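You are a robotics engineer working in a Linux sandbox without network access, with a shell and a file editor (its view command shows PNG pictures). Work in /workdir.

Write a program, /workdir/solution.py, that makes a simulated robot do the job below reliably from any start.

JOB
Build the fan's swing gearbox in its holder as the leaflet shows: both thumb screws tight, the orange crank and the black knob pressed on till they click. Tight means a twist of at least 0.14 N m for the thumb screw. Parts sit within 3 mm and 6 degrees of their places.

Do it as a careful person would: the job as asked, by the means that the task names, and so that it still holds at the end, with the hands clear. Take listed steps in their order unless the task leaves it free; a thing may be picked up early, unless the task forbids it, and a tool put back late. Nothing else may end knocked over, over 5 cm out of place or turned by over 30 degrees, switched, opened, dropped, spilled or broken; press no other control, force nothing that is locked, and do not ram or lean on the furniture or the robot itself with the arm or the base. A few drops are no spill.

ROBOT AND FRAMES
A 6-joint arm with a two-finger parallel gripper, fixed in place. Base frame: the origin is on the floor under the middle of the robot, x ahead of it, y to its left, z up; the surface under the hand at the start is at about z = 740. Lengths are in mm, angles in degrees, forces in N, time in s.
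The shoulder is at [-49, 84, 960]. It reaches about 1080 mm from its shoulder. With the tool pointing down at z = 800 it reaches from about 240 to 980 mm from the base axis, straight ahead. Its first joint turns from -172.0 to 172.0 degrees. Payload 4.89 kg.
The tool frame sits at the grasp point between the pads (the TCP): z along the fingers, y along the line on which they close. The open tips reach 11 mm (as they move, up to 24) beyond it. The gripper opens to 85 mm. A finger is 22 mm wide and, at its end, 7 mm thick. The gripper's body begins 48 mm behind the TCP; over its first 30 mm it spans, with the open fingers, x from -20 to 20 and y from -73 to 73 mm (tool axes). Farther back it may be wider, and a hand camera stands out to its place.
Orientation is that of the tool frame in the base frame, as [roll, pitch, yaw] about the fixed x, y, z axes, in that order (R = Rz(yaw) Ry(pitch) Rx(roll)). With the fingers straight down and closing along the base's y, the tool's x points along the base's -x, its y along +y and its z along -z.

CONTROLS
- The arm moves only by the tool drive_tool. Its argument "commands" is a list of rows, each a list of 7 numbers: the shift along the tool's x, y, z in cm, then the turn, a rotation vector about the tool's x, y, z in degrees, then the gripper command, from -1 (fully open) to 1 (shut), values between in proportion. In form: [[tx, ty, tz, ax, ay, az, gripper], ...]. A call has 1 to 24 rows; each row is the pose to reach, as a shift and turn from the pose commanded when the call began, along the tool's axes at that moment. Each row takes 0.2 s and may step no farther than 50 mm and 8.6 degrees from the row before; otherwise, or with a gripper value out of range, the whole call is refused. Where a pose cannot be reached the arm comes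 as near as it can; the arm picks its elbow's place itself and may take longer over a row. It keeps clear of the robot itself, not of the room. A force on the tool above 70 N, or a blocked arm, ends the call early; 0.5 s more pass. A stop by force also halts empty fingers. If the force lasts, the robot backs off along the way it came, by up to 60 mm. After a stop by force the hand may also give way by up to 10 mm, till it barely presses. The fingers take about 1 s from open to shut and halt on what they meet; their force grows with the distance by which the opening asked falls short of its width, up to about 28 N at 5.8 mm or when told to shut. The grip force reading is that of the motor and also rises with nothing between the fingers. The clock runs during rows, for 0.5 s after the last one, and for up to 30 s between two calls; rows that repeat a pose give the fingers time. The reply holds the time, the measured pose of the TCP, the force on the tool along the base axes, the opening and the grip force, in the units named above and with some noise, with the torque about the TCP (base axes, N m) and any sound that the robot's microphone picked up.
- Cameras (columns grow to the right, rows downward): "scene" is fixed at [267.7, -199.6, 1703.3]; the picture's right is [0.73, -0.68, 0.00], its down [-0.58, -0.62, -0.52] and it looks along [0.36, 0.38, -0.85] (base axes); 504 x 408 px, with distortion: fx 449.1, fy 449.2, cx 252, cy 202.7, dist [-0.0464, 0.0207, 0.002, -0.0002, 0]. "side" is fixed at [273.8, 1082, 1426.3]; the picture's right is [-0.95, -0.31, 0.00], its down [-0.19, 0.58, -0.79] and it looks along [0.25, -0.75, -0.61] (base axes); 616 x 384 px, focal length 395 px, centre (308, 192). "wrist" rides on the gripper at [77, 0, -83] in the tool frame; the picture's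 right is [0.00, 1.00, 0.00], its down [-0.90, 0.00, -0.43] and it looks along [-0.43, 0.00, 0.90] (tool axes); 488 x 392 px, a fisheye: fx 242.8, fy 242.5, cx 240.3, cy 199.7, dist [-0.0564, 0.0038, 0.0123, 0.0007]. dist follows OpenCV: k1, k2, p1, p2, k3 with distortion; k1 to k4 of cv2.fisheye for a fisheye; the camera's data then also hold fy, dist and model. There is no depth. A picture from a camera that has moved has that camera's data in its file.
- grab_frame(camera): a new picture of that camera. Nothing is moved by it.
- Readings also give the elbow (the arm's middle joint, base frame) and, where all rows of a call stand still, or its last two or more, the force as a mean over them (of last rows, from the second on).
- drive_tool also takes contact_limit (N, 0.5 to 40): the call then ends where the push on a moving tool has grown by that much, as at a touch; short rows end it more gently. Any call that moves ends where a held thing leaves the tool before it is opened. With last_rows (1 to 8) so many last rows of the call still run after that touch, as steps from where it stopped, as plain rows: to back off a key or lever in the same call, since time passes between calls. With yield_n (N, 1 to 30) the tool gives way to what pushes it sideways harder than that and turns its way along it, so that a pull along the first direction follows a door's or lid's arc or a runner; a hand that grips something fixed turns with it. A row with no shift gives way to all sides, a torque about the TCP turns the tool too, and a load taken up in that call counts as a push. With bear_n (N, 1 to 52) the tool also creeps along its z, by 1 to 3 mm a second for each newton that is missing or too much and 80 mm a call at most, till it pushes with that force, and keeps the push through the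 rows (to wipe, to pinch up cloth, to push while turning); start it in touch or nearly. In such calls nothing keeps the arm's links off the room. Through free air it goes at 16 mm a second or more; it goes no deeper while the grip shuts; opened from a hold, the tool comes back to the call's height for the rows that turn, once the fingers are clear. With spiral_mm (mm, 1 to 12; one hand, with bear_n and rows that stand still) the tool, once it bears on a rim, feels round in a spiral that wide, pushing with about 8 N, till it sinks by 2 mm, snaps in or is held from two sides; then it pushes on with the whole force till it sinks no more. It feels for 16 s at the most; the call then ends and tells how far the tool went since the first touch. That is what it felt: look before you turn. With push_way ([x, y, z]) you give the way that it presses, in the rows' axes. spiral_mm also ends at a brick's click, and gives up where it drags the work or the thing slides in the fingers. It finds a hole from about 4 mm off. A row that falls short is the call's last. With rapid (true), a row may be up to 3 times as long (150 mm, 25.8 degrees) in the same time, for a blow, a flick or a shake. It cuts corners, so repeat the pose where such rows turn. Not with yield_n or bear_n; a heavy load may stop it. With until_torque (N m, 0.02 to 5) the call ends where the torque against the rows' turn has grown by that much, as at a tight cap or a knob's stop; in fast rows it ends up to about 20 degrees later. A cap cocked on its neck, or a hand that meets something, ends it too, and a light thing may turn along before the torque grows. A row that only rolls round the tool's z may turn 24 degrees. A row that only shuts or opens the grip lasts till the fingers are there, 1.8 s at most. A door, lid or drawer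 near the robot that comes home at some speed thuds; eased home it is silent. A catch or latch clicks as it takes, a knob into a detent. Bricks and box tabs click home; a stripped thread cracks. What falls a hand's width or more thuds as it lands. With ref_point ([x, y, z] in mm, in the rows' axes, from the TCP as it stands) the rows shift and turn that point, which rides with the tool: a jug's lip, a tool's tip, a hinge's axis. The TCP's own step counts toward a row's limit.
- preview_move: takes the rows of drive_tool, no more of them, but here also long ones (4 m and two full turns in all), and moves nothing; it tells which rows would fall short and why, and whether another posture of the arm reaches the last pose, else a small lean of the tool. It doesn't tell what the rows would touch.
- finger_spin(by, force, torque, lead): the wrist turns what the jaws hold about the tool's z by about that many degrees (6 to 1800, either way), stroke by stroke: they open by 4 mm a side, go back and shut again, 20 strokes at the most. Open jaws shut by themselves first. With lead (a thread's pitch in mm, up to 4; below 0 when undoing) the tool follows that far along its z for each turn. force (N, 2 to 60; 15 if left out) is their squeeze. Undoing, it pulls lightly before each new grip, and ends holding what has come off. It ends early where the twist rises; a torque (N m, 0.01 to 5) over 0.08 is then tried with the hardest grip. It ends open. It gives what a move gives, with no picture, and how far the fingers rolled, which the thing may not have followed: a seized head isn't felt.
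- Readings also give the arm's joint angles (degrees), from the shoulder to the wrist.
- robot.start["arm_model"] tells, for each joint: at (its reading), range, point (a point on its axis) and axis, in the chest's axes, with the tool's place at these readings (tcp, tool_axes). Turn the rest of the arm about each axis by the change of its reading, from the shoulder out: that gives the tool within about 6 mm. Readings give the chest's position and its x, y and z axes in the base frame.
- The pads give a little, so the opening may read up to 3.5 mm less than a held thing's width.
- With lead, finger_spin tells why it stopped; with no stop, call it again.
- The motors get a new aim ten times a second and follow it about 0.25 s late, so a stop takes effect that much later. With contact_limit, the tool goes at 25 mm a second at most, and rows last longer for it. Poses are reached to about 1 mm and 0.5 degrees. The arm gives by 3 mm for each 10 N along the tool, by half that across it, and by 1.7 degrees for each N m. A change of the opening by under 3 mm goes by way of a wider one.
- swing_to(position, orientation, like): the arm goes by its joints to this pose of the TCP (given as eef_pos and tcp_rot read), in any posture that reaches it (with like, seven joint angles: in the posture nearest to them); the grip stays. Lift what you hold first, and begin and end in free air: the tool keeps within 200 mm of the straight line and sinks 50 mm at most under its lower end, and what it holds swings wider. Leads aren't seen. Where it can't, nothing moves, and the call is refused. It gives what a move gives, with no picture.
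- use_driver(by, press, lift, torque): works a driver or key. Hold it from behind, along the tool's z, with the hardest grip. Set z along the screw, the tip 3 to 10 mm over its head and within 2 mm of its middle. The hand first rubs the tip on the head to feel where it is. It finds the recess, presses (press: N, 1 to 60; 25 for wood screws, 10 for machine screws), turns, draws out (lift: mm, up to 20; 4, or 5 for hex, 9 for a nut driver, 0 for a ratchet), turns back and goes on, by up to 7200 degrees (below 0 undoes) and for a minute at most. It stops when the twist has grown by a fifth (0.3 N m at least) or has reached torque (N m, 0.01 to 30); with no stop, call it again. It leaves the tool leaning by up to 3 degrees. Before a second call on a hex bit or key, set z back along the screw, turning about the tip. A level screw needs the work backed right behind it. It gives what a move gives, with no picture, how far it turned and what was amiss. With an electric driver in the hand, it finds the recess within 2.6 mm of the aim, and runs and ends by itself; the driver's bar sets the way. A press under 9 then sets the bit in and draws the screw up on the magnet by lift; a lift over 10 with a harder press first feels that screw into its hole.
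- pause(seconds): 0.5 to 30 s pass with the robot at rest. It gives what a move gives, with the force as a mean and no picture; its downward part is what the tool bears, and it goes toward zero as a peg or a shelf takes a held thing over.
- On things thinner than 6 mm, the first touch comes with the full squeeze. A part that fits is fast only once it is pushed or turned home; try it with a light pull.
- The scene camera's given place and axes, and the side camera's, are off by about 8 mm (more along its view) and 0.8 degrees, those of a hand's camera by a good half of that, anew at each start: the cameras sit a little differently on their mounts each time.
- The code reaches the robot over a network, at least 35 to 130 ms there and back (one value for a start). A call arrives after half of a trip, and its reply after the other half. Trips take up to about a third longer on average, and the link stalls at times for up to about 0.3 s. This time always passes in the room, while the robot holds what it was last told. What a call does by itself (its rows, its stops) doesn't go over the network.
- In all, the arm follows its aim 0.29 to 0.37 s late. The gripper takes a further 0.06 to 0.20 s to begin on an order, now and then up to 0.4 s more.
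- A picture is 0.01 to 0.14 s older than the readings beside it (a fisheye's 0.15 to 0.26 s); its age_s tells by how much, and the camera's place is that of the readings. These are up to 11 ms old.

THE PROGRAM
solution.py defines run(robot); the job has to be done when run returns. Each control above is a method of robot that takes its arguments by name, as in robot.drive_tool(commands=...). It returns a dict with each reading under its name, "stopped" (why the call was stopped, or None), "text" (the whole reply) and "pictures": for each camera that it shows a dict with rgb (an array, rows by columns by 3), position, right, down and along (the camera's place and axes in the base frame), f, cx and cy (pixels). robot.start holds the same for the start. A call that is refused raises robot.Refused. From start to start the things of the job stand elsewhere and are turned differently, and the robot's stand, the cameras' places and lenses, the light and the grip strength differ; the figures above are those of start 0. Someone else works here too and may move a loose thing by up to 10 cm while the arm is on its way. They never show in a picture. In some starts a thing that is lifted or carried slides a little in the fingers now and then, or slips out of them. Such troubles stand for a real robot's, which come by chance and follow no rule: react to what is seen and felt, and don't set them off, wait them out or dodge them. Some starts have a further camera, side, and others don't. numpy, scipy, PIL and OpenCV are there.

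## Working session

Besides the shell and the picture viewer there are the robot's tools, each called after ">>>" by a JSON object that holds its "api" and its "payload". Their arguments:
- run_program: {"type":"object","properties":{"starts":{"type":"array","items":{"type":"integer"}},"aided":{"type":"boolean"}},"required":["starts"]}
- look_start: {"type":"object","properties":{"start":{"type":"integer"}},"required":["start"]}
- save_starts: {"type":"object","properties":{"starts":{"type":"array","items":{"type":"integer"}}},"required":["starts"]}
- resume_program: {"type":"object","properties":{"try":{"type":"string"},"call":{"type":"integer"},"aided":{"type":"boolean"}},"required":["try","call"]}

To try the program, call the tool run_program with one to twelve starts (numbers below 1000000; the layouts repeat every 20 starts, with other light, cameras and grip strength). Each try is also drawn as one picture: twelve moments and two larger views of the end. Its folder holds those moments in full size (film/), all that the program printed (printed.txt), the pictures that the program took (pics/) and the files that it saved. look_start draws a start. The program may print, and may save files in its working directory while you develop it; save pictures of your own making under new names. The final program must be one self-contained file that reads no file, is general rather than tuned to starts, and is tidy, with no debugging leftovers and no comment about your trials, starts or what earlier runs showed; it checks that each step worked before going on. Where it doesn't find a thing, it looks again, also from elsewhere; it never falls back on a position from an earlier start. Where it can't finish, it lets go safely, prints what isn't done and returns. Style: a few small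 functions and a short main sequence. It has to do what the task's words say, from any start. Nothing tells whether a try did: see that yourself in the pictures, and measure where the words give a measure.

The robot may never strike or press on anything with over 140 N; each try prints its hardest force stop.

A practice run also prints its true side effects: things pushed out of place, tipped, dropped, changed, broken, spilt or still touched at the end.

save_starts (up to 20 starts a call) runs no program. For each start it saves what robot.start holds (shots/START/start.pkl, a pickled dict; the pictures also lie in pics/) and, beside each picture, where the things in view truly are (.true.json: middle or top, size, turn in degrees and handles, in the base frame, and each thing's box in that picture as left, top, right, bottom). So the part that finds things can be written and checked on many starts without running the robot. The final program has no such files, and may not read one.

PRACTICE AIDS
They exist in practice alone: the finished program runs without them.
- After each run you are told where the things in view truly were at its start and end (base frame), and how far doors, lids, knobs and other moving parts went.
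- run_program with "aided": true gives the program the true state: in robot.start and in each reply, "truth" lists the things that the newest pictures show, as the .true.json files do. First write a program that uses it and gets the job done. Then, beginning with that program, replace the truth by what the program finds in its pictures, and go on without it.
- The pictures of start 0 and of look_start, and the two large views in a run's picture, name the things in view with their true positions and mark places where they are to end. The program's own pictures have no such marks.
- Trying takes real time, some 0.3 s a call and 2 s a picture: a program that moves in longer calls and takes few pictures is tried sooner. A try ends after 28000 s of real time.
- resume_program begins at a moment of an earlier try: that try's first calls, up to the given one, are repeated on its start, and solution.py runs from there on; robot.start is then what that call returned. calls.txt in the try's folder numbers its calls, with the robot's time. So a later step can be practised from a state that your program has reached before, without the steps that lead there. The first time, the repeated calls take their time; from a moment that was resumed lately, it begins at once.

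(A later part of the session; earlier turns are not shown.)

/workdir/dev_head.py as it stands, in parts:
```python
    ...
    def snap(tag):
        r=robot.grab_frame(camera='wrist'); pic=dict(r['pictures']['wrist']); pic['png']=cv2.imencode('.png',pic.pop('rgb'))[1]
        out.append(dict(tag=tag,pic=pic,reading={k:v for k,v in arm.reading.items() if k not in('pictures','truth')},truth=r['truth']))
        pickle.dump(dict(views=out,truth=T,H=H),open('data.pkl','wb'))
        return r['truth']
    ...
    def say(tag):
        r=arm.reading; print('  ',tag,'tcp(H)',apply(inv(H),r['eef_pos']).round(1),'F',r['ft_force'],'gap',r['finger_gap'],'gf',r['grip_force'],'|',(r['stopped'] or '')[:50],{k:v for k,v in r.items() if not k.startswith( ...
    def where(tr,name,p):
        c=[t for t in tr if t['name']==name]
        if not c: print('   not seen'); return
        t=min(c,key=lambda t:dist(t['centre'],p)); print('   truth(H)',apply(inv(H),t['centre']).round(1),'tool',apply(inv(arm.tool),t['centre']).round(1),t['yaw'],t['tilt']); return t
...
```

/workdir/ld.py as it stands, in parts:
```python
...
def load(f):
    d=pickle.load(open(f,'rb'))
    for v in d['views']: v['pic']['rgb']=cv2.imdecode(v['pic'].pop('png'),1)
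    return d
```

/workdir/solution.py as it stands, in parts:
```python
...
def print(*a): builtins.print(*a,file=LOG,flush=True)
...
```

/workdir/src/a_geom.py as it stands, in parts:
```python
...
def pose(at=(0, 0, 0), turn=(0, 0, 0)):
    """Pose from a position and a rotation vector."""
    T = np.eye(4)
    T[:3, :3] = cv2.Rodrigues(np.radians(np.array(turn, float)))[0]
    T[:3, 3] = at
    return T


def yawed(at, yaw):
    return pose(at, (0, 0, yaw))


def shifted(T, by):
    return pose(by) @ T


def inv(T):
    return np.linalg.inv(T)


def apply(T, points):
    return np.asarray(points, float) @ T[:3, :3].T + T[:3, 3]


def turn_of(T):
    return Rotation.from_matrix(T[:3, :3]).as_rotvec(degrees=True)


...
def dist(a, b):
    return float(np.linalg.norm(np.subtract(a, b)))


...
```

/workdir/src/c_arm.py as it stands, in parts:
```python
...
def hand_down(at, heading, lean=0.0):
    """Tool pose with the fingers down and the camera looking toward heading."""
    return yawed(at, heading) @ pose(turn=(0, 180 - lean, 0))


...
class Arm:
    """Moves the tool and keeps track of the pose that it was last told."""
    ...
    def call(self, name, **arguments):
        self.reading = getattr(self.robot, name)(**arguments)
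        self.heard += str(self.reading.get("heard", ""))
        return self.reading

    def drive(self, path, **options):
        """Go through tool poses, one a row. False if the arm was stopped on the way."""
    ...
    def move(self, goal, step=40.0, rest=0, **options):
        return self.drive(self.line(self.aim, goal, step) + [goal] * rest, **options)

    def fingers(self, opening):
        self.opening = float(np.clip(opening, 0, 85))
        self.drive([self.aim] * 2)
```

```bash
cd /workdir && wc runs/005_start0/printed.txt; cut -c1-150 runs/005_start0/printed.txt | head -70; grep -A16 "^worm wheel" runs/010_start120/log.txt | cut -c1-150
```

```text
  81 1306 6902 runs/005_start0/printed.txt
arr 4.8 [-0.7 -0.3 -0.2] err [-0.7 -0.3 -0.2] [0.  0.  0.1] [-4.0, 21.5, 0.0, 121.6, 143.0, 90.0, -4.1]
stay 5.8 [-0.8 -0.2 -0.1] err [-0.8 -0.2 -0.1] [0.  0.  0.1] [-4.0, 21.5, 0.0, 121.6, 143.1, 90.0, -4.1]
stay 7.3 [-0.8 -0.2 -0.2] err [-0.8 -0.2 -0.2] [0.  0.  0.1] [-4.0, 21.5, 0.0, 121.6, 143.1, 90.0, -4.1]
0 +0.2 8.3 [-0.8 -0.2 -0.2] err [-1.  -0.2 -0.2] [0.  0.  0.1] [-4.0, 21.5, 0.0, 121.6, 143.1, 90.0, -4.1]
0 +0.2 9.2 [ 0.5 -0.5 -0.1] err [ 0.1 -0.5 -0.1] [0.  0.  0.1] [-4.0, 21.6, 0.0, 121.4, 143.0, 90.0, -4.1]
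0 +0.2 10.2 [ 0.5 -0.5 -0.1] err [-0.1 -0.5 -0.1] [0.  0.  0.1] [-4.0, 21.6, 0.0, 121.4, 143.0, 90.0, -4.1]
0 +0.2 11.2 [ 0.5 -0.5 -0.1] err [-0.3 -0.5 -0.1] [0.  0.  0.1] [-4.0, 21.6, 0.0, 121.4, 143.0, 90.0, -4.1]
0 +0.5 12.2 [ 0.9 -1.5 -0.1] err [-0.4 -1.5 -0.1] [0.  0.  0.1] [-4.1, 21.7, 0.0, 121.3, 143.0, 90.0, -4.1]
0 +0.5 13.1 [ 1.9 -0.5 -0.1] err [ 0.1 -0.5 -0.1] [0.  0.  0.1] [-4.0, 21.8, 0.0, 121.2, 142.9, 90.0, -4.0]
0 -0.2 14.1 [ 1.9 -0.5 -0.2] err [ 0.3 -0.5 -0.2] [0.  0.  0.1] [-4.0, 21.8, 0.0, 121.2, 143.0, 90.0, -4.0]
0 -0.2 15.0 [ 1.9 -0.5 -0.2] err [ 0.5 -0.5 -0.2] [0.  0.  0.1] [-4.0, 21.8, 0.0, 121.2, 143.0, 90.0, -4.0]
0 -0.2 16.0 [ 1.9 -0.5 -0.2] err [ 0.7 -0.5 -0.2] [0.  0.  0.1] [-4.0, 21.8, 0.0, 121.2, 143.0, 90.0, -4.0]
0 -0.2 17.0 [ 1.9 -0.5 -0.2] err [ 0.9 -0.5 -0.2] [0.  0.  0.1] [-4.0, 21.8, 0.0, 121.2, 143.0, 90.0, -4.0]
0 -0.5 18.1 [ 0.4 -0.5 -0.3] err [-0.1 -0.5 -0.3] [0.  0.  0.1] [-4.0, 21.6, 0.0, 121.4, 143.1, 90.0, -4.1]
0 -0.5 19.0 [ 0.4 -0.5 -0.3] err [ 0.4 -0.5 -0.3] [0.  0.  0.1] [-4.0, 21.6, 0.0, 121.4, 143.0, 90.0, -4.1]
1 +0.2 20.0 [ 0.4 -0.5 -0.3] err [ 0.4 -0.7 -0.3] [0.  0.  0.1] [-4.0, 21.6, 0.0, 121.4, 143.1, 90.0, -4.1]
1 +0.2 21.0 [-0.5  0.  -0.2] err [-0.5 -0.4 -0.2] [0.  0.  0.1] [-3.9, 21.6, 0.0, 121.5, 143.1, 90.0, -4.0]
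1 +0.2 21.9 [-0.4 -0.1 -0.2] err [-0.4 -0.7 -0.2] [0.  0.  0.1] [-3.9, 21.6, 0.0, 121.5, 143.1, 90.0, -4.0]
1 +0.2 22.9 [-0.4 -0.1 -0.2] err [-0.4 -0.9 -0.2] [0.  0.  0.1] [-3.9, 21.6, 0.0, 121.5, 143.1, 90.0, -4.0]
1 +0.5 23.9 [-0.4  1.4 -0.1] err [-0.4  0.1 -0.1] [0.  0.  0.1] [-3.8, 21.6, 0.0, 121.5, 143.1, 90.0, -3.8]
1 +0.5 24.8 [-0.3  1.   0. ] err [-0.3 -0.8  0. ] [0.  0.  0.1] [-3.8, 21.6, 0.0, 121.5, 143.1, 90.0, -3.9]
1 -0.2 25.8 [-0.3  1.1  0. ] err [-0.3 -0.5  0. ] [0.  0.  0.1] [-3.8, 21.6, 0.0, 121.5, 143.1, 90.0, -3.9]
1 -0.2 26.8 [-0.3  1.   0. ] err [-0.3 -0.4  0. ] [0.  0.  0.1] [-3.8, 21.6, 0.0, 121.5, 143.1, 90.0, -3.9]
1 -0.2 27.7 [-0.3  1.1  0. ] err [-0.3 -0.1  0. ] [0.  0.  0.1] [-3.8, 21.6, 0.0, 121.5, 143.1, 90.0, -3.9]
1 -0.2 28.7 [-0.3  1.1  0. ] err [-0.3  0.1  0. ] [0.  0.  0.1] [-3.8, 21.6, 0.0, 121.5, 143.1, 90.0, -3.9]
1 -0.5 29.6 [-0.3  1.   0. ] err [-0.3  0.5  0. ] [0.  0.  0.1] [-3.8, 21.6, 0.0, 121.5, 143.1, 90.0, -3.9]
1 -0.5 30.6 [-0.3 -0.2 -0.1] err [-0.3 -0.2 -0.1] [0.  0.  0.1] [-4.0, 21.5, 0.0, 121.5, 143.1, 90.0, -4.0]
2 +0.2 31.6 [-0.3 -0.2 -0.1] err [-0.3 -0.2 -0.3] [0.  0.  0.1] [-4.0, 21.6, 0.0, 121.5, 143.1, 90.0, -4.0]
2 +0.2 32.5 [-0.3 -0.2 -0.1] err [-0.3 -0.2 -0.5] [0.  0.  0.1] [-4.0, 21.5, 0.0, 121.5, 143.1, 90.0, -4.0]
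2 +0.2 33.5 [-0.3 -0.6  0.7] err [-0.3 -0.6  0.1] [0.  0.  0.1] [-4.0, 21.4, 0.0, 121.5, 142.9, 90.0, -4.0]
2 +0.2 34.5 [-0.3 -0.6  0.7] err [-0.3 -0.6 -0.1] [0.  0.  0.1] [-4.0, 21.4, 0.0, 121.5, 142.9, 90.0, -4.0]
2 +0.5 35.4 [-0.3 -0.6  0.7] err [-0.3 -0.6 -0.6] [0.  0.  0.1] [-4.0, 21.4, 0.0, 121.5, 142.9, 90.0, -4.0]
2 +0.5 36.4 [ 0.  -0.4  2. ] err [ 0.  -0.4  0.2] [0.  0.  0.1] [-4.0, 21.3, 0.0, 121.5, 142.8, 90.0, -4.0]
2 -0.2 37.4 [ 0.  -0.3  2. ] err [ 0.  -0.3  0.4] [0.  0.  0.1] [-4.0, 21.3, 0.0, 121.5, 142.8, 90.0, -4.0]
2 -0.2 38.3 [ 0.  -0.3  2. ] err [ 0.  -0.3  0.6] [0.  0.  0.1] [-4.0, 21.3, 0.0, 121.5, 142.8, 90.0, -4.0]
2 -0.2 39.3 [-0.2 -0.4  0.7] err [-0.2 -0.4 -0.5] [0.  0.  0.1] [-4.0, 21.4, 0.0, 121.5, 142.9, 90.0, -4.0]
2 -0.2 40.3 [-0.2 -0.4  0.8] err [-0.2 -0.4 -0.2] [0.  0.  0.1] [-4.0, 21.4, 0.0, 121.5, 142.9, 90.0, -4.0]
2 -0.5 41.2 [-0.4 -0.4  0. ] err [-0.4 -0.4 -0.5] [0.  0.  0.1] [-4.0, 21.5, 0.0, 121.5, 143.1, 90.0, -4.0]
2 -0.5 42.2 [-0.4 -0.4 -0.1] err [-0.4 -0.4 -0.1] [0.  0.  0.1] [-4.0, 21.6, 0.0, 121.5, 143.1, 90.0, -4.0]
down3 43.2 [-0.3 -0.2 -3. ] err [-0.3 -0.2  0. ] [0.  0.  0.1] [-4.0, 21.9, 0.0, 121.6, 143.5, 90.0, -4.0]
down3 44.1 [-0.3 -0.5 -6.1] err [-0.3 -0.5 -0.1] [0.  0.  0.1] [-4.0, 22.3, 0.0, 121.7, 144.0, 90.0, -4.0]
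down3 45.1 [-0.3 -0.4 -9.1] err [-0.3 -0.4 -0.1] [0.  0.  0.1] [-4.0, 22.7, 0.0, 121.8, 144.5, 90.0, -4.0]
down3 46.1 [ -0.2  -0.5 -12.3] err [-0.2 -0.5 -0.3] [0.  0.  0.1] [-4.0, 23.1, 0.0, 121.9, 145.0, 90.0, -4.0]
down3 47.0 [ -0.1  -0.3 -15.5] err [-0.1 -0.3 -0.5] [0.  0.  0.1] [-4.0, 23.5, 0.0, 122.0, 145.5, 90.0, -4.0]
down3 48.0 [ -0.2  -0.4 -18.5] err [-0.2 -0.4 -0.5] [0.  0.  0.1] [-4.0, 23.9, 0.0, 122.1, 146.0, 90.0, -4.0]
stopped stopped in row 20: the force on the tool changed by as much as was asked; the commanded pose now lies on the row's line, as far along as the t
-1 85.2 [560.1, 99.4, 750.8] [-0.3, 0.5, 0.0] 54.7
[560.1, 99.4, 750.8] [0.01, 0.09, 0.0]
[559.1, 100.1, 761.0]
stopped stopped in row 13: the force on the tool changed by as much as was asked; the commanded pose now lies on the row's line, as far along as the t
-0.4 59.4 [559.3, 99.8, 759.1] [0.8, -0.5, -0.1] 62.0
[559.3, 99.8, 759.1] [0.22, -0.14, 0.27]
[559.2, 100.0, 768.1]
stopped stopped in row 11: the force on the tool changed by as much as was asked; the commanded pose now lies on the row's line, as far along as the t
0 42.4 [560.1, 100.8, 762.1] [-0.6, 1.1, -0.8] 68.9
[560.1, 100.8, 762.1] [-0.09, -0.23, 0.16]
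[559.8, 100.8, 772.1]
stopped stopped in row 10: the force on the tool changed by as much as was asked; the commanded pose now lies on the row's line, as far along as the t
0.4 25.3 [560.5, 99.3, 763.8] [-0.3, 0.5, 0.3] 75.7
[560.5, 99.3, 763.8] [0.12, 0.24, 0.46]
[560.4, 99.3, 773.2]
stopped stopped in row 9: the force on the tool changed by as much as was asked; the commanded pose now lies on the row's line, as far along as the to
0.7 12.6 [559.6, 99.9, 764.2] [0.7, 0.4, 0.2] 82.2
[559.6, 99.9, 764.2] [0.14, 0.01, -0.14]
[558.9, 100.7, 774.5]
stopped stopped in row 9: the force on the tool changed by as much as was asked; the commanded pose now lies on the row's line, as far along as the to
0.95 2.8 [560.0, 100.2, 763.8] [-0.4, -0.3, -0.5] 88.8
[559.9, 100.2, 763.8] [-0.37, -0.19, 0.22]
[559.9, 100.0, 773.7]
time_s: 90.9
worm wheel
   truth(H) [176.7 222.5  -7. ] tool [ 0.9  2.4 43.2] 34.0 0
   down tcp(H) [174.9 221.2  16.3] F [0.8, -0.4, -0.2] gap 44.6 gf 0.1 |  {}
   shut tcp(H) [174.2 221.9  16.5] F [0.8, 0.6, 0.4] gap 29.0 gf 36.9 |  {}
   truth(H) [178.7 221.5  23. ] tool [ 2.9  0.3 23.5] 34.0 0
   travel tcp(H) [177.2 222.5 139.7] F [-0.9, 0.2, -0.5] gap 29.0 gf 37.1 |  {}
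   truth(H) [179.7 222.5 117. ] tool [ 2.5 -0.1 22.7] 34.0 0
   travel tcp(H) [-10.6   2.5 140.2] F [0.0, -0.3, -0.1] gap 29.0 gf 37.6 |  {}
   truth(H) [ -7.9   2.8 117. ] tool [ 2.7 -0.3 23.2] 35.0 1
   travel tcp(H) [ -8.4  -0.8 100.1] F [0.2, -0.1, -0.8] gap 29.0 gf 37.4 |  {}
   truth(H) [-5.9 -1.3 77. ] tool [ 2.5  0.3 23.1] 35.0 1
   above tcp(H) [ -8.4  -0.8 100.1] F [0.2, -0.1, -0.8] gap 29.0 gf 37.4 |  {}
   truth(H) [-5.9 -1.3 77. ] tool [ 2.5  0.3 23.1] 35.0 1
   in False goal z 46.9 tcp(H) [-9.  -0.1 94.3] F [0.3, 0.2, 1.0] gap 29.0 gf 37.4 | stopped in row 4: the force on the tool changed by {}
   truth(H) [-6.9 -0.3 71. ] tool [ 2.1  0.  23.3] 35.0 1
   spiral tcp(H) [-7.9 -0.1 94.2] F [0.5, 0.1, 4.9] gap 29.0 gf 37.7 |  {'the tool went since the first touch': [0.1, -2.3, 0.0]}
 [12.4, 27.0, 0.0, 103.2, 130.3, 89.8, -77.3]
```

```bash
cd /workdir && cat > dev_arm.py <<'E'

import pickle
def run(robot):
    arm=Arm(robot); rng=np.random.default_rng(0); log=[]
    def track(goal,way,cut): arm.aim=arm.tool if cut else goal
    arm.track=track
    def go(tag,G,**k):
        A=arm.aim; arm.move(G,**k); log.append((tag,A,G,arm.tool,arm.reading['time_s'],arm.reading['stopped']))
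    for k in range(14):
        p=[rng.uniform(450,700),rng.uniform(0,400),900]
        G=hand_down(p,rng.uniform(-90,120)); go('far',G)
        go('rest',G)
        G=shifted(G,(0,0,-30)); go('down30',G,rest=2)
        for j in range(3):
            d=rng.normal(0,1,2); G=shifted(G,(*d,0)); go('nudge',G,rest=1)
        G=shifted(G,(0,0,-8)); go('down8',G,step=1.5,contact_limit=3)
        for j in range(3):
            G=shifted(G,(0,0,-2)); go('down2',G)
    pickle.dump(log,open('log.pkl','wb'))
    for gap in(6,25):
      arm.opening=gap
      for lean,roll in((0,0),(15,0),(30,0),(-45,0),(-60,0),(0,15),(0,30),(0,45)):
        G=hand_down((0,0,0),10,lean)@pose(turn=(roll,0,0))@pose((0,0,-23.5))
        low=11*np.sin(np.radians(abs(lean)))+(gap/2+9)*np.sin(np.radians(roll))
        go('t',shifted(G,(560,-130,860))); go('t',shifted(G,(560,-130,746+low)))
        go('t',shifted(G,(560,-130,730+low)),step=1,contact_limit=2.5)
        print(gap,arm.gap,lean,roll,'tip centre z',apply(arm.tool,(0,0,23.5)).round(2)[2],bool(arm.reading['stopped']))
        go('t',shifted(G,(560,-130,860)))
E
cat src/a_geom.py src/c_arm.py dev_arm.py > solution.py
```

```text
(no output)
```

>>> {"api": "run_program", "payload": {"starts": [120,100], "aided": true}}

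```text
start 120: the program ran to its end; ended at 286 s after 204 calls; force stops 0; side effects: none; picture: runs/011_start120/film.png
truly, at the start (base frame, mm): gear case middle [441.0, 519.0, 759.0], turned 128.0 degrees; brass bush middle [723.0, 156.0, 746.0], turned -82.0 degrees; brass bush middle [361.0, 199.0, 746.0], turned -68.0 degrees; worm saddle middle [612.0, 528.0, 750.0], turned -69.0 degrees; worm saddle middle [587.0, 616.0, 750.0], turned -35.0 degrees; large gear middle [498.0, 225.0, 767.0], turned 86.0 degrees; clutch spindle middle [700.0, 30.0, 780.0], turned -90.0 degrees; worm wheel middle [834.0, 76.0, 743.0], turned 34.0 degrees; clutch collar middle [610.0, 377.0, 743.0], turned -71.0 degrees; gear sleeve middle [772.0, -116.0, 747.0], turned 51.0 degrees; worm shaft middle [660.0, 591.0, 756.0], turned -90.0 degrees; gearbox cover middle [547.0, 687.0, 746.0], turned -168.0 degrees; thumb screw middle [466.0, 47.0, 755.0], turned 175.0 degrees; thumb screw middle [625.0, -7.0, 755.0], turned -27.0 degrees; pull knob middle [470.0, 329.0, 751.0], turned -22.0 degrees; swing crank middle [492.0, 158.0, 749.0], turned 53.0 degrees
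truly, at the end (base frame, mm): gear case middle [441.0, 519.0, 759.0], turned 128.0 degrees; brass bush middle [723.0, 156.0, 746.0], turned -82.0 degrees; brass bush middle [361.0, 199.0, 746.0], turned -68.0 degrees; worm saddle middle [612.0, 528.0, 750.0], turned -69.0 degrees; worm saddle middle [587.0, 616.0, 750.0], turned -35.0 degrees; large gear middle [498.0, 225.0, 767.0], turned 86.0 degrees; clutch spindle middle [700.0, 30.0, 780.0], turned -90.0 degrees; worm wheel middle [834.0, 76.0, 743.0], turned 34.0 degrees; clutch collar middle [610.0, 377.0, 743.0], turned -71.0 degrees; gear sleeve middle [772.0, -116.0, 747.0], turned 51.0 degrees; worm shaft middle [660.0, 591.0, 756.0], turned -90.0 degrees; gearbox cover middle [547.0, 687.0, 746.0], turned -168.0 degrees; thumb screw middle [466.0, 47.0, 755.0], turned 175.0 degrees; thumb screw middle [625.0, -7.0, 755.0], turned -27.0 degrees; pull knob middle [470.0, 329.0, 751.0], turned -22.0 degrees; swing crank middle [492.0, 158.0, 749.0], turned 53.0 degrees
6 5.0 0 0 tip centre z 740.6 True
6 5.0 15 0 tip centre z 743.56 True
6 5.0 30 0 tip centre z 746.19 True
6 5.0 -45 0 tip centre z 748.13 True
6 5.0 -60 0 tip centre z 749.85 True
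6 5.0 0 15 tip centre z 742.61 True
6 5.0 0 30 tip centre z 744.45 True
6 5.0 0 45 tip centre z 746.45 True
25 25.2 0 0 tip centre z 740.3 True
25 25.2 15 0 tip centre z 743.21 True
25 25.2 30 0 tip centre z 745.91 True
25 25.2 -45 0 tip centre z 748.03 True
25 25.2 -60 0 tip centre z 749.75 True
25 25.2 0 15 tip centre z 744.69 True
25 25.2 0 30 tip centre z 749.37 True
25 25.2 0 45 tip centre z 753.08 True

start 100: the program ran to its end; ended at 296 s after 204 calls; force stops 0; side effects: none; picture: runs/011_start100/film.png
truly, at the start (base frame, mm): gear case middle [441.0, 519.0, 759.0], turned 128.0 degrees; brass bush middle [723.0, 156.0, 746.0], turned -82.0 degrees; brass bush middle [361.0, 199.0, 746.0], turned -68.0 degrees; worm saddle middle [612.0, 528.0, 750.0], turned -69.0 degrees; worm saddle middle [587.0, 616.0, 750.0], turned -35.0 degrees; large gear middle [498.0, 225.0, 767.0], turned 86.0 degrees; clutch spindle middle [700.0, 30.0, 780.0], turned -90.0 degrees; worm wheel middle [834.0, 76.0, 743.0], turned 34.0 degrees; clutch collar middle [610.0, 377.0, 743.0], turned -71.0 degrees; gear sleeve middle [772.0, -116.0, 747.0], turned 51.0 degrees; worm shaft middle [660.0, 591.0, 756.0], turned -90.0 degrees; gearbox cover middle [547.0, 687.0, 746.0], turned -168.0 degrees; thumb screw middle [466.0, 47.0, 755.0], turned 175.0 degrees; thumb screw middle [625.0, -7.0, 755.0], turned -27.0 degrees; pull knob middle [470.0, 329.0, 751.0], turned -22.0 degrees; swing crank middle [492.0, 158.0, 749.0], turned 53.0 degrees
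truly, at the end (base frame, mm): gear case middle [441.0, 519.0, 759.0], turned 128.0 degrees; brass bush middle [723.0, 156.0, 746.0], turned -82.0 degrees; brass bush middle [361.0, 199.0, 746.0], turned -68.0 degrees; worm saddle middle [612.0, 528.0, 750.0], turned -69.0 degrees; worm saddle middle [587.0, 616.0, 750.0], turned -35.0 degrees; large gear middle [498.0, 225.0, 767.0], turned 86.0 degrees; clutch spindle middle [700.0, 30.0, 780.0], turned -90.0 degrees; worm wheel middle [834.0, 76.0, 743.0], turned 34.0 degrees; clutch collar middle [610.0, 377.0, 743.0], turned -71.0 degrees; gear sleeve middle [772.0, -116.0, 747.0], turned 51.0 degrees; worm shaft middle [660.0, 591.0, 756.0], turned -90.0 degrees; gearbox cover middle [547.0, 687.0, 746.0], turned -168.0 degrees; thumb screw middle [466.0, 47.0, 755.0], turned 175.0 degrees; thumb screw middle [625.0, -7.0, 755.0], turned -27.0 degrees; pull knob middle [470.0, 329.0, 751.0], turned -22.0 degrees; swing crank middle [492.0, 158.0, 749.0], turned 53.0 degrees
6 6.2 0 0 tip centre z 740.8 True
6 6.2 15 0 tip centre z 743.52 True
6 6.2 30 0 tip centre z 745.99 True
6 6.2 -45 0 tip centre z 748.33 True
6 6.2 -60 0 tip centre z 749.75 True
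6 6.2 0 15 tip centre z 742.9 True
6 6.2 0 30 tip centre z 744.99 True
6 6.2 0 45 tip centre z 746.7 True
25 25.7 0 0 tip centre z 740.3 True
25 25.7 15 0 tip centre z 743.28 True
25 25.7 30 0 tip centre z 745.71 True
25 25.7 -45 0 tip centre z 747.98 True
25 25.7 -60 0 tip centre z 749.89 True
25 25.7 0 15 tip centre z 744.81 True
25 25.7 0 30 tip centre z 749.11 True
25 25.3 0 45 tip centre z 753.18 True
```

```bash
cd /workdir && cat > t3.py <<'E'
import pickle,sys
exec(open('src/a_geom.py').read())
np.set_printoptions(precision=2,suppress=True,linewidth=200)
for s in(120,100):
    L=pickle.load(open(f'runs/011_start{s}/log.pkl','rb'))
    for tag,A,G,T,t,st in L[:50 if s==120 else 20]:
        print(tag,(G-A)[:3,3].round(1),(T-G)[:3,3],turn_of(T@inv(G)))
    print(np.array([np.r_[(T-G)[:3,3],turn_of(T@inv(G))] for tag,A,G,T,t,st in L if tag=='down8']))
E
python3 t3.py
```

```text
far [ 268.3 -293.9 -151.1] [ 1.16 -1.31 -0.2 ] [-0.1  -0.01 -0.  ]
rest [0. 0. 0.] [ 0.96 -0.81 -0.8 ] [ 0. -0. -0.]
down30 [  0.   0. -30.] [-1.74 -0.01 -3.7 ] [ 0. -0. -0.]
nudge [ 0.1 -0.5  0. ] [-1.55 -0.18 -1.2 ] [ 0. -0. -0.]
nudge [0.4 1.3 0. ] [-1.01 -0.58 -1.5 ] [ 0. -0. -0.]
nudge [ 0.9 -0.7  0. ] [-1.85  0.02 -0.4 ] [ 0. -0. -0.]
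down8 [ 0.  0. -8.] [-0.35 -0.08  0.9 ] [ 0. -0. -0.]
down2 [ 0.  0. -2.] [-0.25  0.12  0.9 ] [ 0. -0. -0.]
down2 [ 0.  0. -2.] [ 0.55  0.62 -0.4 ] [ 0. -0. -0.]
down2 [ 0.  0. -2.] [-0.35 -0.08  0.6 ] [ 0. -0. -0.]
far [ 73.1 218.4  44. ] [-0.87 -0.64 -0.4 ] [0.   0.   0.22]
rest [0. 0. 0.] [-0.87 -0.54 -0.5 ] [ 0.1  -0.1   0.22]
down30 [  0.   0. -30.] [-0.27  1.06 -0.4 ] [ 0.1  -0.1   0.22]
nudge [-2.3 -0.2  0. ] [ 0.16  1.38 -0.3 ] [ 0.1  -0.1   0.22]
nudge [-1.2 -0.7  0. ] [-0.3   0.31 -0.4 ] [ 0.1  -0.1   0.22]
nudge [-0.5 -0.3  0. ] [ 0.25  0.73 -0.5 ] [ 0.1  -0.1   0.22]
down8 [ 0.  0. -8.] [0.15 0.83 0.1 ] [ 0.1  -0.1   0.22]
down2 [ 0.  0. -2.] [-0.45  0.13  0.2 ] [ 0.1  -0.1   0.22]
down2 [ 0.  0. -2.] [0.45 1.13 0.3 ] [ 0.1  -0.1   0.22]
down2 [ 0.  0. -2.] [0.45 0.93 0.3 ] [ 0.1  -0.1   0.22]
far [-154.7 -156.    44. ] [-1.43  4.13 -2.  ] [ 0.12 -0.19  0.05]
rest [0. 0. 0.] [-1.13  4.43 -1.9 ] [ 0.   -0.    0.15]
down30 [  0.   0. -30.] [ 0.67 -0.27 -0.7 ] [ 0.   -0.    0.15]
nudge [ 1.4 -0.7  0. ] [ 0.61  0.19 -1.1 ] [ 0.   -0.    0.15]
nudge [0.4 0.9 0. ] [ 1.05 -0.01  0.2 ] [ 0.   -0.    0.15]
nudge [ 0.1 -0.7  0. ] [0.36 0.23 0.2 ] [ 0.   -0.    0.15]
down8 [ 0.  0. -8.] [0.46 0.23 0.4 ] [ 0.   -0.    0.15]
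down2 [ 0.  0. -2.] [-0.24  1.13 -0.7 ] [ 0.   -0.    0.15]
down2 [ 0.  0. -2.] [-0.84  0.13  0.3 ] [ 0.   -0.    0.15]
down2 [ 0.  0. -2.] [-0.94  0.13  0.2 ] [ 0.   -0.    0.15]
far [168.5 105.6  44. ] [-0.41  0.78 -1.6 ] [-0.07  0.07 -0.2 ]
rest [0. 0. 0.] [-0.41  0.88 -1.5 ] [-0.07  0.07 -0.2 ]
down30 [  0.   0. -30.] [-1.11  1.48 -1.4 ] [-0.07  0.07 -0.2 ]
nudge [-1.  -0.2  0. ] [-1.6   0.59 -1.3 ] [-0.07  0.07 -0.2 ]
nudge [-0.2  0.5  0. ] [-1.44  0.05 -1.3 ] [-0.07  0.07 -0.2 ]
nudge [0.2 0.4 0. ] [-0.85  0.5  -0.3 ] [-0.07  0.07 -0.2 ]
down8 [ 0.  0. -8.] [-0.65  0.4  -1.2 ] [-0.07  0.07 -0.2 ]
down2 [ 0.  0. -2.] [-0.65  0.4  -0.7 ] [-0.07  0.07 -0.2 ]
down2 [ 0.  0. -2.] [-0.45  1.7  -1.2 ] [-0.07  0.07 -0.2 ]
down2 [ 0.  0. -2.] [ 0.25  1.2  -1.3 ] [-0.07  0.07 -0.2 ]
far [-122.8   80.9   44. ] [-1.26  1.    1.8 ] [-0.04 -0.22  0.05]
rest [0. 0. 0.] [-1.06  0.8   1.6 ] [-0.04 -0.22 -0.05]
down30 [  0.   0. -30.] [-1.46  0.7  -0.9 ] [-0.04 -0.22 -0.05]
nudge [ 1.5 -1.3  0. ] [-1.65  0.66 -0.8 ] [-0.04 -0.22 -0.05]
nudge [1.5 1.3 0. ] [-0.07  0.62  0.  ] [-0.07 -0.12 -0.05]
nudge [0.8 0.3 0. ] [-0.15  0.95  0.  ] [-0.04 -0.22 -0.05]
down8 [ 0.  0. -8.] [-0.05  0.95 -0.2 ] [-0.04 -0.22 -0.05]
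down2 [ 0.  0. -2.] [ 0.55  0.25 -0.1 ] [-0.04 -0.22 -0.05]
down2 [ 0.  0. -2.] [ 0.45  0.35 -0.1 ] [-0.04 -0.22 -0.05]
down2 [ 0.  0. -2.] [-0.25 -0.45 -0.3 ] [-0.04 -0.22 -0.05]
[[-0.35 -0.08  0.9   0.   -0.   -0.  ]
 [ 0.15  0.83  0.1   0.1  -0.1   0.22]
 [ 0.46  0.23  0.4   0.   -0.    0.15]
 [-0.65  0.4  -1.2  -0.07  0.07 -0.2 ]
 [-0.05  0.95 -0.2  -0.04 -0.22 -0.05]
 [ 0.08  0.27 -0.2  -0.    0.   -0.27]
 [ 0.01 -0.33  0.7  -0.21  0.08 -0.07]
 [ 0.15  0.72 -0.4   0.08 -0.06  0.08]
 [ 0.22  0.35 -0.9  -0.07 -0.12  0.02]
 [ 0.12  0.24 -0.1   0.1  -0.03 -0.31]
 [ 1.37 -0.05 -0.9  -0.11  0.19 -0.09]
 [-0.3   0.07 -0.3   0.15 -0.13  0.  ]
 [ 0.47  0.26 -0.4   0.06 -0.08 -0.12]
 [-0.43  0.39 -1.3  -0.1  -0.02 -0.  ]]
far [ 176.   -87.8 -180.1] [0.36 0.09 0.1 ] [-0.21  0.07  0.1 ]
rest [0. 0. 0.] [0.36 0.09 0.1 ] [-0.21  0.07  0.2 ]
down30 [  0.   0. -30.] [-0.24  0.09  0.6 ] [-0.21  0.07  0.2 ]
nudge [ 0.1 -0.5  0. ] [-0.25  0.62  0.7 ] [-0.21  0.07  0.2 ]
nudge [0.4 1.3 0. ] [ 0.39 -0.08  0.5 ] [-0.21  0.07  0.2 ]
nudge [ 0.9 -0.7  0. ] [ 0.05 -0.38  0.4 ] [-0.21  0.07  0.2 ]
down8 [ 0.  0. -8.] [-0.05 -0.28  0.5 ] [-0.31  0.05  0.2 ]
down2 [ 0.  0. -2.] [-0.35  0.12 -0.1 ] [-0.21  0.07  0.2 ]
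down2 [ 0.  0. -2.] [-0.65  0.52  0.1 ] [-0.21  0.07  0.2 ]
down2 [ 0.  0. -2.] [0.65 0.02 0.  ] [-0.21  0.07  0.2 ]
far [ 73.1 218.4  44. ] [-0.37 -0.74 -0.6 ] [ 0.1   0.   -0.08]
rest [0. 0. 0.] [-1.17  0.36 -0.9 ] [ 0.1   0.   -0.08]
down30 [  0.   0. -30.] [-1.27  0.06 -0.7 ] [ 0.1   0.   -0.08]
nudge [-2.3 -0.2  0. ] [ 0.36 -0.12 -0.5 ] [ 0.1   0.   -0.08]
nudge [-1.2 -0.7  0. ] [-0.8   0.11 -0.5 ] [ 0.1   0.   -0.08]
nudge [-0.5 -0.3  0. ] [-0.15  0.33 -0.6 ] [ 0.1   0.   -0.08]
down8 [ 0.  0. -8.] [ 0.35 -0.37  0.2 ] [ 0.1   0.   -0.08]
down2 [ 0.  0. -2.] [ 0.15 -0.27  0.2 ] [ 0.1   0.   -0.08]
down2 [ 0.  0. -2.] [ 0.25 -0.07  0.2 ] [ 0.1   0.   -0.08]
down2 [ 0.  0. -2.] [ 0.15 -0.17  0.2 ] [ 0.1   0.   -0.08]
[[-0.05 -0.28  0.5  -0.31  0.05  0.2 ]
 [ 0.35 -0.37  0.2   0.1   0.   -0.08]
 [-0.34  0.53  0.    0.19  0.12  0.05]
 [ 0.25  0.6   0.4  -0.    0.14 -0.1 ]
 [-0.35  0.45  0.5   0.19  0.06 -0.05]
 [-0.62  0.37 -0.2  -0.    0.    0.13]
 [-0.09  0.17  0.   -0.31  0.08  0.03]
 [-0.35 -0.08  0.2  -0.16  0.13  0.28]
 [-0.08  0.35 -0.5  -0.08  0.29 -0.18]
 [ 0.12 -0.26  0.4  -0.15 -0.17 -0.11]
 [-0.13 -0.45 -0.2  -0.19 -0.11  0.11]
 [-0.2   0.17  0.4  -0.01  0.14 -0.1 ]
 [-0.23  0.36 -0.2   0.05 -0.22 -0.22]
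 [-0.33  0.09 -0.1   0.    0.    0.1 ]]
```

```bash
cd /workdir && grep -n -B4 -m1 finger_spin runs/009_start0/calls.txt; cat dev_head.py > dev_m3.py; cat >> dev_m3.py <<'E'
    name='thumb screw'; arm.opening=32
    def track(goal,way,cut): arm.aim=arm.tool if cut else goal
    arm.track=track
    arm.fingers(32)
    z=33.5+19+23.5
    G=lambda j:hand_down(apply(H,(51.3,0,z)),7-j)
    def roll(a,step=20,**k):
        n=int(abs(a)/step+.999); return arm.drive([arm.aim@yawed((0,0,0),a*(i+1)/n) for i in range(n)],**k)
    arm.move(G(-150)); where(snap('s'),name,arm.aim[:3,3])
    for k in range(12):
        arm.fingers(17.5); say('shut')
        ok=roll(300,15,until_torque=0.08); say('roll'); print(arm.reading['time_s'],arm.reading['ft_torque'],arm.reading['joint angles'][6],arm.reading['stopped']); where(arm.reading['truth'],name,arm.aim[:3,3])
        arm.fingers(32); roll(-150-arm.reading['joint angles'][6],23); z-=.55; arm.move(G(-150))
        if not ok: break
    arm.fingers(0)
    for k in range(22):
        roll(6,3); t=[]
        for i in range(4): t.append(arm.call('pause',seconds=.5)['ft_torque'][2])
        print(arm.reading['joint angles'][6],t,arm.gap,arm.reading.get('heard'),end=''); where(arm.reading['truth'],name,arm.aim[:3,3])
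    arm.fingers(32);where(arm.reading['truth'],name,arm.aim[:3,3])
    print([arm.call('pause',seconds=.5)['ft_torque'][2] for i in range(8)],[arm.call('pause',seconds=3)['ft_torque'][2] for i in range(4)])
    print(arm.reading['text'])
E
cat src/a_geom.py src/c_arm.py dev_m3.py > solution.py
```

```text
265-265 356.0 s drive_tool
266-266 356.1 s grab_frame
267-267 359.5 s drive_tool
268-268 359.6 s grab_frame
269:269 424.3 s finger_spin
```

>>> {"api": "resume_program", "payload": {"try": "009_start0", "call": 267, "aided": true}}

```text
start 0: the program ran to its end; ended at 608 s after 167 calls; force stops 0; side effects: none; picture: runs/012_start0/film.png
truly, at the start (base frame, mm): gear case middle [441.0, 519.0, 759.0], turned 129.0 degrees; brass bush middle [723.0, 156.0, 746.0], turned -82.0 degrees; brass bush middle [361.0, 199.0, 746.0], turned -68.0 degrees; worm saddle middle [611.0, 528.0, 750.0], turned -69.0 degrees; worm saddle middle [587.0, 616.0, 750.0], turned -35.0 degrees; large gear middle [498.0, 225.0, 767.0], turned 86.0 degrees; clutch spindle middle [700.0, 30.0, 780.0], turned -90.0 degrees; worm wheel middle [834.0, 76.0, 743.0], turned 34.0 degrees; clutch collar middle [610.0, 377.0, 743.0], turned -71.0 degrees; gear sleeve middle [772.0, -116.0, 747.0], turned 51.0 degrees; worm shaft middle [660.0, 591.0, 756.0], turned -90.0 degrees; gearbox cover middle [547.0, 687.0, 746.0], turned -168.0 degrees; thumb screw middle [466.0, 47.0, 755.0], turned 175.0 degrees; thumb screw middle [625.0, -7.0, 755.0], turned -27.0 degrees; pull knob middle [470.0, 329.0, 751.0], turned -22.0 degrees; swing crank middle [492.0, 158.0, 749.0], turned 53.0 degrees
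truly, at the end (base frame, mm): gear case middle [613.0, 250.0, 769.0], turned -90.0 degrees; worm saddle middle [584.0, 281.0, 778.0], turned 90.0 degrees; clutch spindle middle [610.0, 261.0, 787.0], turned -85.0 degrees; worm shaft middle [611.0, 282.0, 776.0], turned -90.0 degrees; gearbox cover middle [610.0, 251.0, 794.0], turned -90.0 degrees; thumb screw middle [610.0, 199.0, 794.0], turned 117.0 degrees; thumb screw middle [625.0, -7.0, 755.0], turned -27.0 degrees; pull knob middle [470.0, 329.0, 751.0], turned -22.0 degrees; swing crank middle [492.0, 158.0, 749.0], turned 53.0 degrees; leaflet middle [891.0, 356.0, 873.0], turned -93.0 degrees

-132.9 [0.05, 0.04, 0.08, 0.02] 21.1 None   truth(H) [52.1 -0.7 44. ] tool [-0.2  0.  26.8] 152.0 0
-127.0 [0.08, 0.11, 0.04, 0.09] 21.1 None   truth(H) [51.1 -0.7 45. ] tool [-0.9 -0.6 26.1] 149.0 0
-120.5 [0.08, 0.05, -0.05, 0.01] 21.1 None   truth(H) [51.1 -0.7 45. ] tool [-0.8 -0.3 26.5] 143.0 0
-114.7 [0.13, 0.05, 0.1, 0.07] 21.1 None   truth(H) [51.1 -0.7 45. ] tool [-1.   0.2 26.5] 138.0 0
-108.9 [0.14, 0.1, 0.09, 0.11] 21.1 None   truth(H) [51.1 -0.7 45. ] tool [-0.8  0.1 26.4] 134.0 0
-102.9 [0.13, 0.1, 0.1, 0.1] 21.8 None   truth(H) [51.1 -0.7 45. ] tool [-0.5 -0.  26.5] 129.0 0
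-96.9 [0.09, 0.11, 0.1, 0.09] 21.8 None   truth(H) [51.1 -0.7 45. ] tool [-0.5  0.2 26.2] 125.0 0
-90.9 [0.07, 0.1, 0.11, 0.05] 22.0 None   truth(H) [51.1 -0.7 45. ] tool [-0.8 -0.5 25.8] 123.0 0
-84.9 [0.07, 0.04, 0.06, 0.08] 22.0 None   truth(H) [52.1 -0.7 45. ] tool [ 0.3 -0.1 26.1] 123.0 1
-79.0 [0.08, 0.07, 0.05, 0.06] 21.7 None   truth(H) [52.1 -0.7 45. ] tool [ 0.2 -0.3 25.8] 122.0 1
-72.7 [0.11, 0.08, 0.08, 0.05] 21.3 None   truth(H) [51.1 -0.7 46. ] tool [ 0.3 -0.2 25.6] 122.0 1
-66.9 [0.14, 0.08, 0.08, 0.11] 21.3 None   truth(H) [52.1 -0.7 45. ] tool [ 0.5 -0.1 25.9] 122.0 1
-61.1 [0.16, 0.1, 0.17, 0.13] 21.2 None   truth(H) [52.1 -0.7 45. ] tool [ 0.8  0.3 25.8] 121.0 1
-55.0 [0.11, 0.13, 0.07, 0.11] 22.1 None   truth(H) [51.1 -0.7 46. ] tool [-0.3  0.3 25.4] 120.0 1
-49.0 [0.11, 0.04, 0.1, 0.09] 22.1 None   truth(H) [51.1 -0.7 46. ] tool [ 0.6 -0.  25. ] 120.0 1
-42.7 [0.06, 0.04, 0.07, -0.01] 21.5 None   truth(H) [51.1 -0.7 46. ] tool [ 0.5 -0.  25.1] 120.0 1
-36.7 [0.11, 0.11, 0.12, 0.02] 21.3 None   truth(H) [52.1 -0.7 46. ] tool [ 1.5 -0.1 25.5] 119.0 1
-30.8 [0.12, 0.09, 0.11, 0.12] 21.6 None   truth(H) [51.1  0.3 46. ] tool [ 0.4  0.3 25.8] 118.0 2
-24.8 [0.17, 0.12, 0.06, 0.05] 22.1 None   truth(H) [51.1 -0.7 46. ] tool [ 0.6  0.7 25.8] 117.0 2
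-18.6 [0.05, 0.04, 0.04, 0.04] 22.1 None   truth(H) [51.1 -0.7 46. ] tool [ 0.4  0.6 25.2] 117.0 1
   truth(H) [52.1 -0.7 44. ] tool [ 1.1 -0.5 27.9] 117.0 0
[-0.02, 0.03, 0.0, 0.01, 0.0, 0.01, -0.02, 0.03] [-0.02, 0.04, 0.02, 0.01]
time_s: 607.6
eef_pos: [610.8, 199.9, 821.9]
tcp_rot: [180.0, -0.1, -154.6]
ft_force: [0.8, 0.7, -0.1]
mean force: [-0.01, -0.07, 0.06]
ft_torque: [0.03, 0.03, 0.01]
finger_gap: 32.5
grip_force: 0.0
joint angles: [6.7, 26.8, 0.0, 107.8, 134.5, 90.1, -18.6]
elbow: [251.1, 30.5, 1339.6]
chest position: [-0.1, -0.1, 960.1]
chest axes: [[1.0, 0.0, 0.0], [0.0, 1.0, 0.0], [0.0, 0.0, 1.0]]
```

```bash
cd /workdir && cut -c1-200 runs/012_start0/printed.txt | head -42
```

```text
   truth(H) [52.1 -0.7 49. ] tool [ 0.1  0.9 28.4] 174.0 0
   shut tcp(H) [51.7 -0.6 77.3] F [0.6, -1.1, -0.4] gap 21.2 gf 14.6 |  {}
   roll tcp(H) [51.5 -0.4 76.8] F [-1.3, 0.2, -0.3] gap 21.2 gf 14.3 |  {}
369.9 [0.02, -0.02, 0.03] 149.9 None
   truth(H) [51.1 -0.7 48. ] tool [-0.  -0.4 28.8] -126.0 0
   shut tcp(H) [51.6 -0.4 77. ] F [0.1, -0.3, 0.9] gap 21.2 gf 15.4 |  {}
   roll tcp(H) [51.5 -0.4 76.4] F [-0.6, -0.1, 0.9] gap 21.2 gf 15.5 |  {}
382.3 [-0.01, 0.01, 0.0] 149.7 None
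   truth(H) [51.1 -0.7 47. ] tool [-0.1 -0.6 29.4] -66.0 0
   shut tcp(H) [51.5 -0.1 76.4] F [-0.1, -0.4, 0.6] gap 21.5 gf 15.1 |  {}
   roll tcp(H) [51.5 -0.3 75.7] F [0.4, 0.2, 0.2] gap 21.5 gf 14.8 |  {}
394.8 [0.03, 0.01, 0.04] 149.9 None
   truth(H) [51.1 -0.7 47. ] tool [-0.1 -0.6 28.7] -5.0 0
   shut tcp(H) [51.4 -0.4 74.8] F [-0.5, 0.7, -0.8] gap 21.6 gf 14.8 |  {}
   roll tcp(H) [51.4 -0.6 75.1] F [0.2, 0.4, -0.3] gap 21.6 gf 15.2 |  {}
408.1 [-0.07, 0.02, 0.07] 149.7 None
   truth(H) [52.1 -0.7 47. ] tool [-0.4  0.4 28.1] 55.0 1
   shut tcp(H) [51.9 -0.3 75.2] F [-0.6, 0.2, 2.2] gap 21.4 gf 14.9 |  {}
   roll tcp(H) [51.6 -0.2 74.6] F [1.1, -0.4, -0.2] gap 21.4 gf 14.7 |  {}
421.6 [-0.04, 0.02, 0.01] 149.9 None
   truth(H) [51.1 -0.7 46. ] tool [-0.1 -0.6 28.6] 114.0 0
   shut tcp(H) [51.5 -0.1 74.9] F [-2.7, -2.3, 0.6] gap 21.6 gf 15.2 |  {}
   roll tcp(H) [51.5 -0.4 74.2] F [-0.1, 0.3, 0.0] gap 21.6 gf 15.3 |  {}
434.0 [-0.01, 0.01, 0.05] 149.8 None
   truth(H) [51.1 -0.7 45. ] tool [ 0.  -0.5 29.2] 174.0 0
   shut tcp(H) [51.5 -0.3 74. ] F [0.0, 0.6, 0.2] gap 21.8 gf 15.0 |  {}
   roll tcp(H) [51.5 -0.2 73.5] F [0.1, -0.5, 0.6] gap 21.8 gf 15.8 |  {}
446.4 [-0.01, -0.05, 0.0] 149.8 None
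   truth(H) [51.1 -0.7 45. ] tool [-0.1 -0.6 28.5] -126.0 0
   shut tcp(H) [51.5 -0.2 73.6] F [-0.2, 1.1, -0.1] gap 21.5 gf 14.1 |  {}
   roll tcp(H) [51.7 -0.2 73.5] F [0.4, 0.6, 0.4] gap 21.2 gf 14.7 | stopped in row 6: the torque grew by the amount as {}
456.2 [0.02, -0.01, -0.06] -77.2 stopped in row 6: the torque grew by the amount asked; the commanded pose is now the measured one
   truth(H) [52.1 -0.7 44. ] tool [ 0.6  0.4 29.5] 160.0 0
-144.8 [0.07, 0.07, 0.03, 0.09] 22.0 None   truth(H) [52.1 -0.7 44. ] tool [-0.   0.1 27.2] 154.0 0
-138.8 [0.06, 0.0, -0.01, 0.02] 21.6 None   truth(H) [51.1 -0.7 44. ] tool [-0.6 -0.4 27.1] 153.0 0
-132.9 [0.05, 0.04, 0.08, 0.02] 21.1 None   truth(H) [52.1 -0.7 44. ] tool [-0.2  0.  26.8] 152.0 0
-127.0 [0.08, 0.11, 0.04, 0.09] 21.1 None   truth(H) [51.1 -0.7 45. ] tool [-0.9 -0.6 26.1] 149.0 0
-120.5 [0.08, 0.05, -0.05, 0.01] 21.1 None   truth(H) [51.1 -0.7 45. ] tool [-0.8 -0.3 26.5] 143.0 0
-114.7 [0.13, 0.05, 0.1, 0.07] 21.1 None   truth(H) [51.1 -0.7 45. ] tool [-1.   0.2 26.5] 138.0 0
-108.9 [0.14, 0.1, 0.09, 0.11] 21.1 None   truth(H) [51.1 -0.7 45. ] tool [-0.8  0.1 26.4] 134.0 0
-102.9 [0.13, 0.1, 0.1, 0.1] 21.8 None   truth(H) [51.1 -0.7 45. ] tool [-0.5 -0.  26.5] 129.0 0
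-96.9 [0.09, 0.11, 0.1, 0.09] 21.8 None   truth(H) [51.1 -0.7 45. ] tool [-0.5  0.2 26.2] 125.0 0
```

```bash
cd /workdir && grep -n -A3 "456.2" runs/012_start0/calls.txt; python3 - <<'E'
s=open('dev_m3.py').read()
s=s[:s.index("    arm.move(G(-150)); where")]
s+='''
    z=72.5
    def yaw():
        return min((t for t in arm.reading['truth'] if t['name']==name),key=lambda t:dist(t['centre'],arm.aim[:3,3]))['yaw']
    arm.move(G(-150)); where(snap('s'),name,arm.aim[:3,3])
    for q in(.06,.08,.1,.12,.14,.15,.16,.18,.2):
        arm.fingers(0); y0=yaw()
        ok=roll(72,3,until_torque=q); print(q,y0,yaw(),arm.reading['ft_torque'],arm.reading['ft_force'],arm.reading['joint angles'][6]+150,ok,arm.gap,arm.reading.get('heard'))
        arm.fingers(32); arm.move(G(-150))
    for q in(.15,.2,.3,.5):
        r=arm.call('finger_spin',by=200,force=60,torque=q,lead=0.7); print(q,yaw(),r['time_s'],r['fingers rolled'],r['strokes'],r['stopped'],r.get('heard'))
'''
open('dev_m4.py','w').write(s)
E
cat src/a_geom.py src/c_arm.py dev_m4.py > solution.py
```

```text
307:307 456.2 s drive_tool
308-308 457.5 s drive_tool
309-309 459.1 s drive_tool
310-310 460.1 s drive_tool
```

>>> {"api": "resume_program", "payload": {"try": "012_start0", "call": 310, "aided": true}}

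```text
start 0: the program ran to its end; ended at 561 s after 43 calls; force stops 0; side effects: none; picture: runs/013_start0/film.png
truly, at the start (base frame, mm): gear case middle [441.0, 519.0, 759.0], turned 129.0 degrees; brass bush middle [723.0, 156.0, 746.0], turned -82.0 degrees; brass bush middle [361.0, 199.0, 746.0], turned -68.0 degrees; worm saddle middle [611.0, 528.0, 750.0], turned -69.0 degrees; worm saddle middle [587.0, 616.0, 750.0], turned -35.0 degrees; large gear middle [498.0, 225.0, 767.0], turned 86.0 degrees; clutch spindle middle [700.0, 30.0, 780.0], turned -90.0 degrees; worm wheel middle [834.0, 76.0, 743.0], turned 34.0 degrees; clutch collar middle [610.0, 377.0, 743.0], turned -71.0 degrees; gear sleeve middle [772.0, -116.0, 747.0], turned 51.0 degrees; worm shaft middle [660.0, 591.0, 756.0], turned -90.0 degrees; gearbox cover middle [547.0, 687.0, 746.0], turned -168.0 degrees; thumb screw middle [466.0, 47.0, 755.0], turned 175.0 degrees; thumb screw middle [625.0, -7.0, 755.0], turned -27.0 degrees; pull knob middle [470.0, 329.0, 751.0], turned -22.0 degrees; swing crank middle [492.0, 158.0, 749.0], turned 53.0 degrees
truly, at the end (base frame, mm): gear case middle [613.0, 250.0, 769.0], turned -91.0 degrees; worm saddle middle [583.0, 282.0, 778.0], turned 89.0 degrees; large gear middle [610.0, 235.0, 783.0], turned 86.0 degrees; clutch spindle middle [610.0, 261.0, 787.0], turned -85.0 degrees; worm shaft middle [610.0, 281.0, 776.0], turned -91.0 degrees; gearbox cover middle [610.0, 251.0, 794.0], turned -91.0 degrees; thumb screw middle [609.0, 199.0, 794.0], turned 119.0 degrees; thumb screw middle [625.0, -7.0, 755.0], turned -27.0 degrees; pull knob middle [470.0, 329.0, 751.0], turned -22.0 degrees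; swing crank middle [492.0, 158.0, 749.0], turned 53.0 degrees; leaflet middle [891.0, 356.0, 873.0], turned -93.0 degrees
   truth(H) [52.1 -0.7 44. ] tool [-0.3  0.7 28.7] 160.0 0
0.06 160.0 158.0 [-0.03, 0.01, -0.1] [-0.7, -0.9, -0.1] 1.3000000000000114 False 22.1 None
0.08 158.0 158.0 [-0.02, -0.04, -0.11] [-0.1, -0.4, 0.4] 0.09999999999999432 False 22.1 None
0.1 158.0 156.0 [0.0, -0.04, -0.11] [0.0, -0.8, 0.1] 1.5999999999999943 False 21.8 None
0.12 156.0 154.0 [0.01, -0.03, -0.11] [0.1, -0.7, -0.4] 1.6999999999999886 False 21.7 None
0.14 154.0 150.0 [-0.02, 0.0, -0.12] [0.3, -0.4, 0.2] 1.5999999999999943 False 21.9 None
0.15 150.0 146.0 [-0.05, -0.02, -0.07] [0.5, 0.0, -0.6] 1.6999999999999886 False 21.8 None
0.16 146.0 142.0 [-0.05, -0.04, -0.16] [1.0, -0.6, -0.3] 1.5999999999999943 False 21.0 None
0.18 142.0 140.0 [-0.01, -0.01, -0.13] [-0.4, -0.4, 0.0] 2.5999999999999943 False 21.2 None
0.2 141.0 138.0 [-0.01, -0.06, -0.14] [1.7, -1.5, 0.0] 4.300000000000011 False 21.4 None
0.15 135.0 522.7 1.0 2 the twist at the wrist rose to the torque asked for None
0.2 128.0 536.4 0.0 2 the twist at the wrist rose to the torque asked for None
0.3 123.0 550.1 7.0 2 the twist at the wrist rose to the torque asked for None
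0.5 119.0 560.7 200.0 2 None None
```

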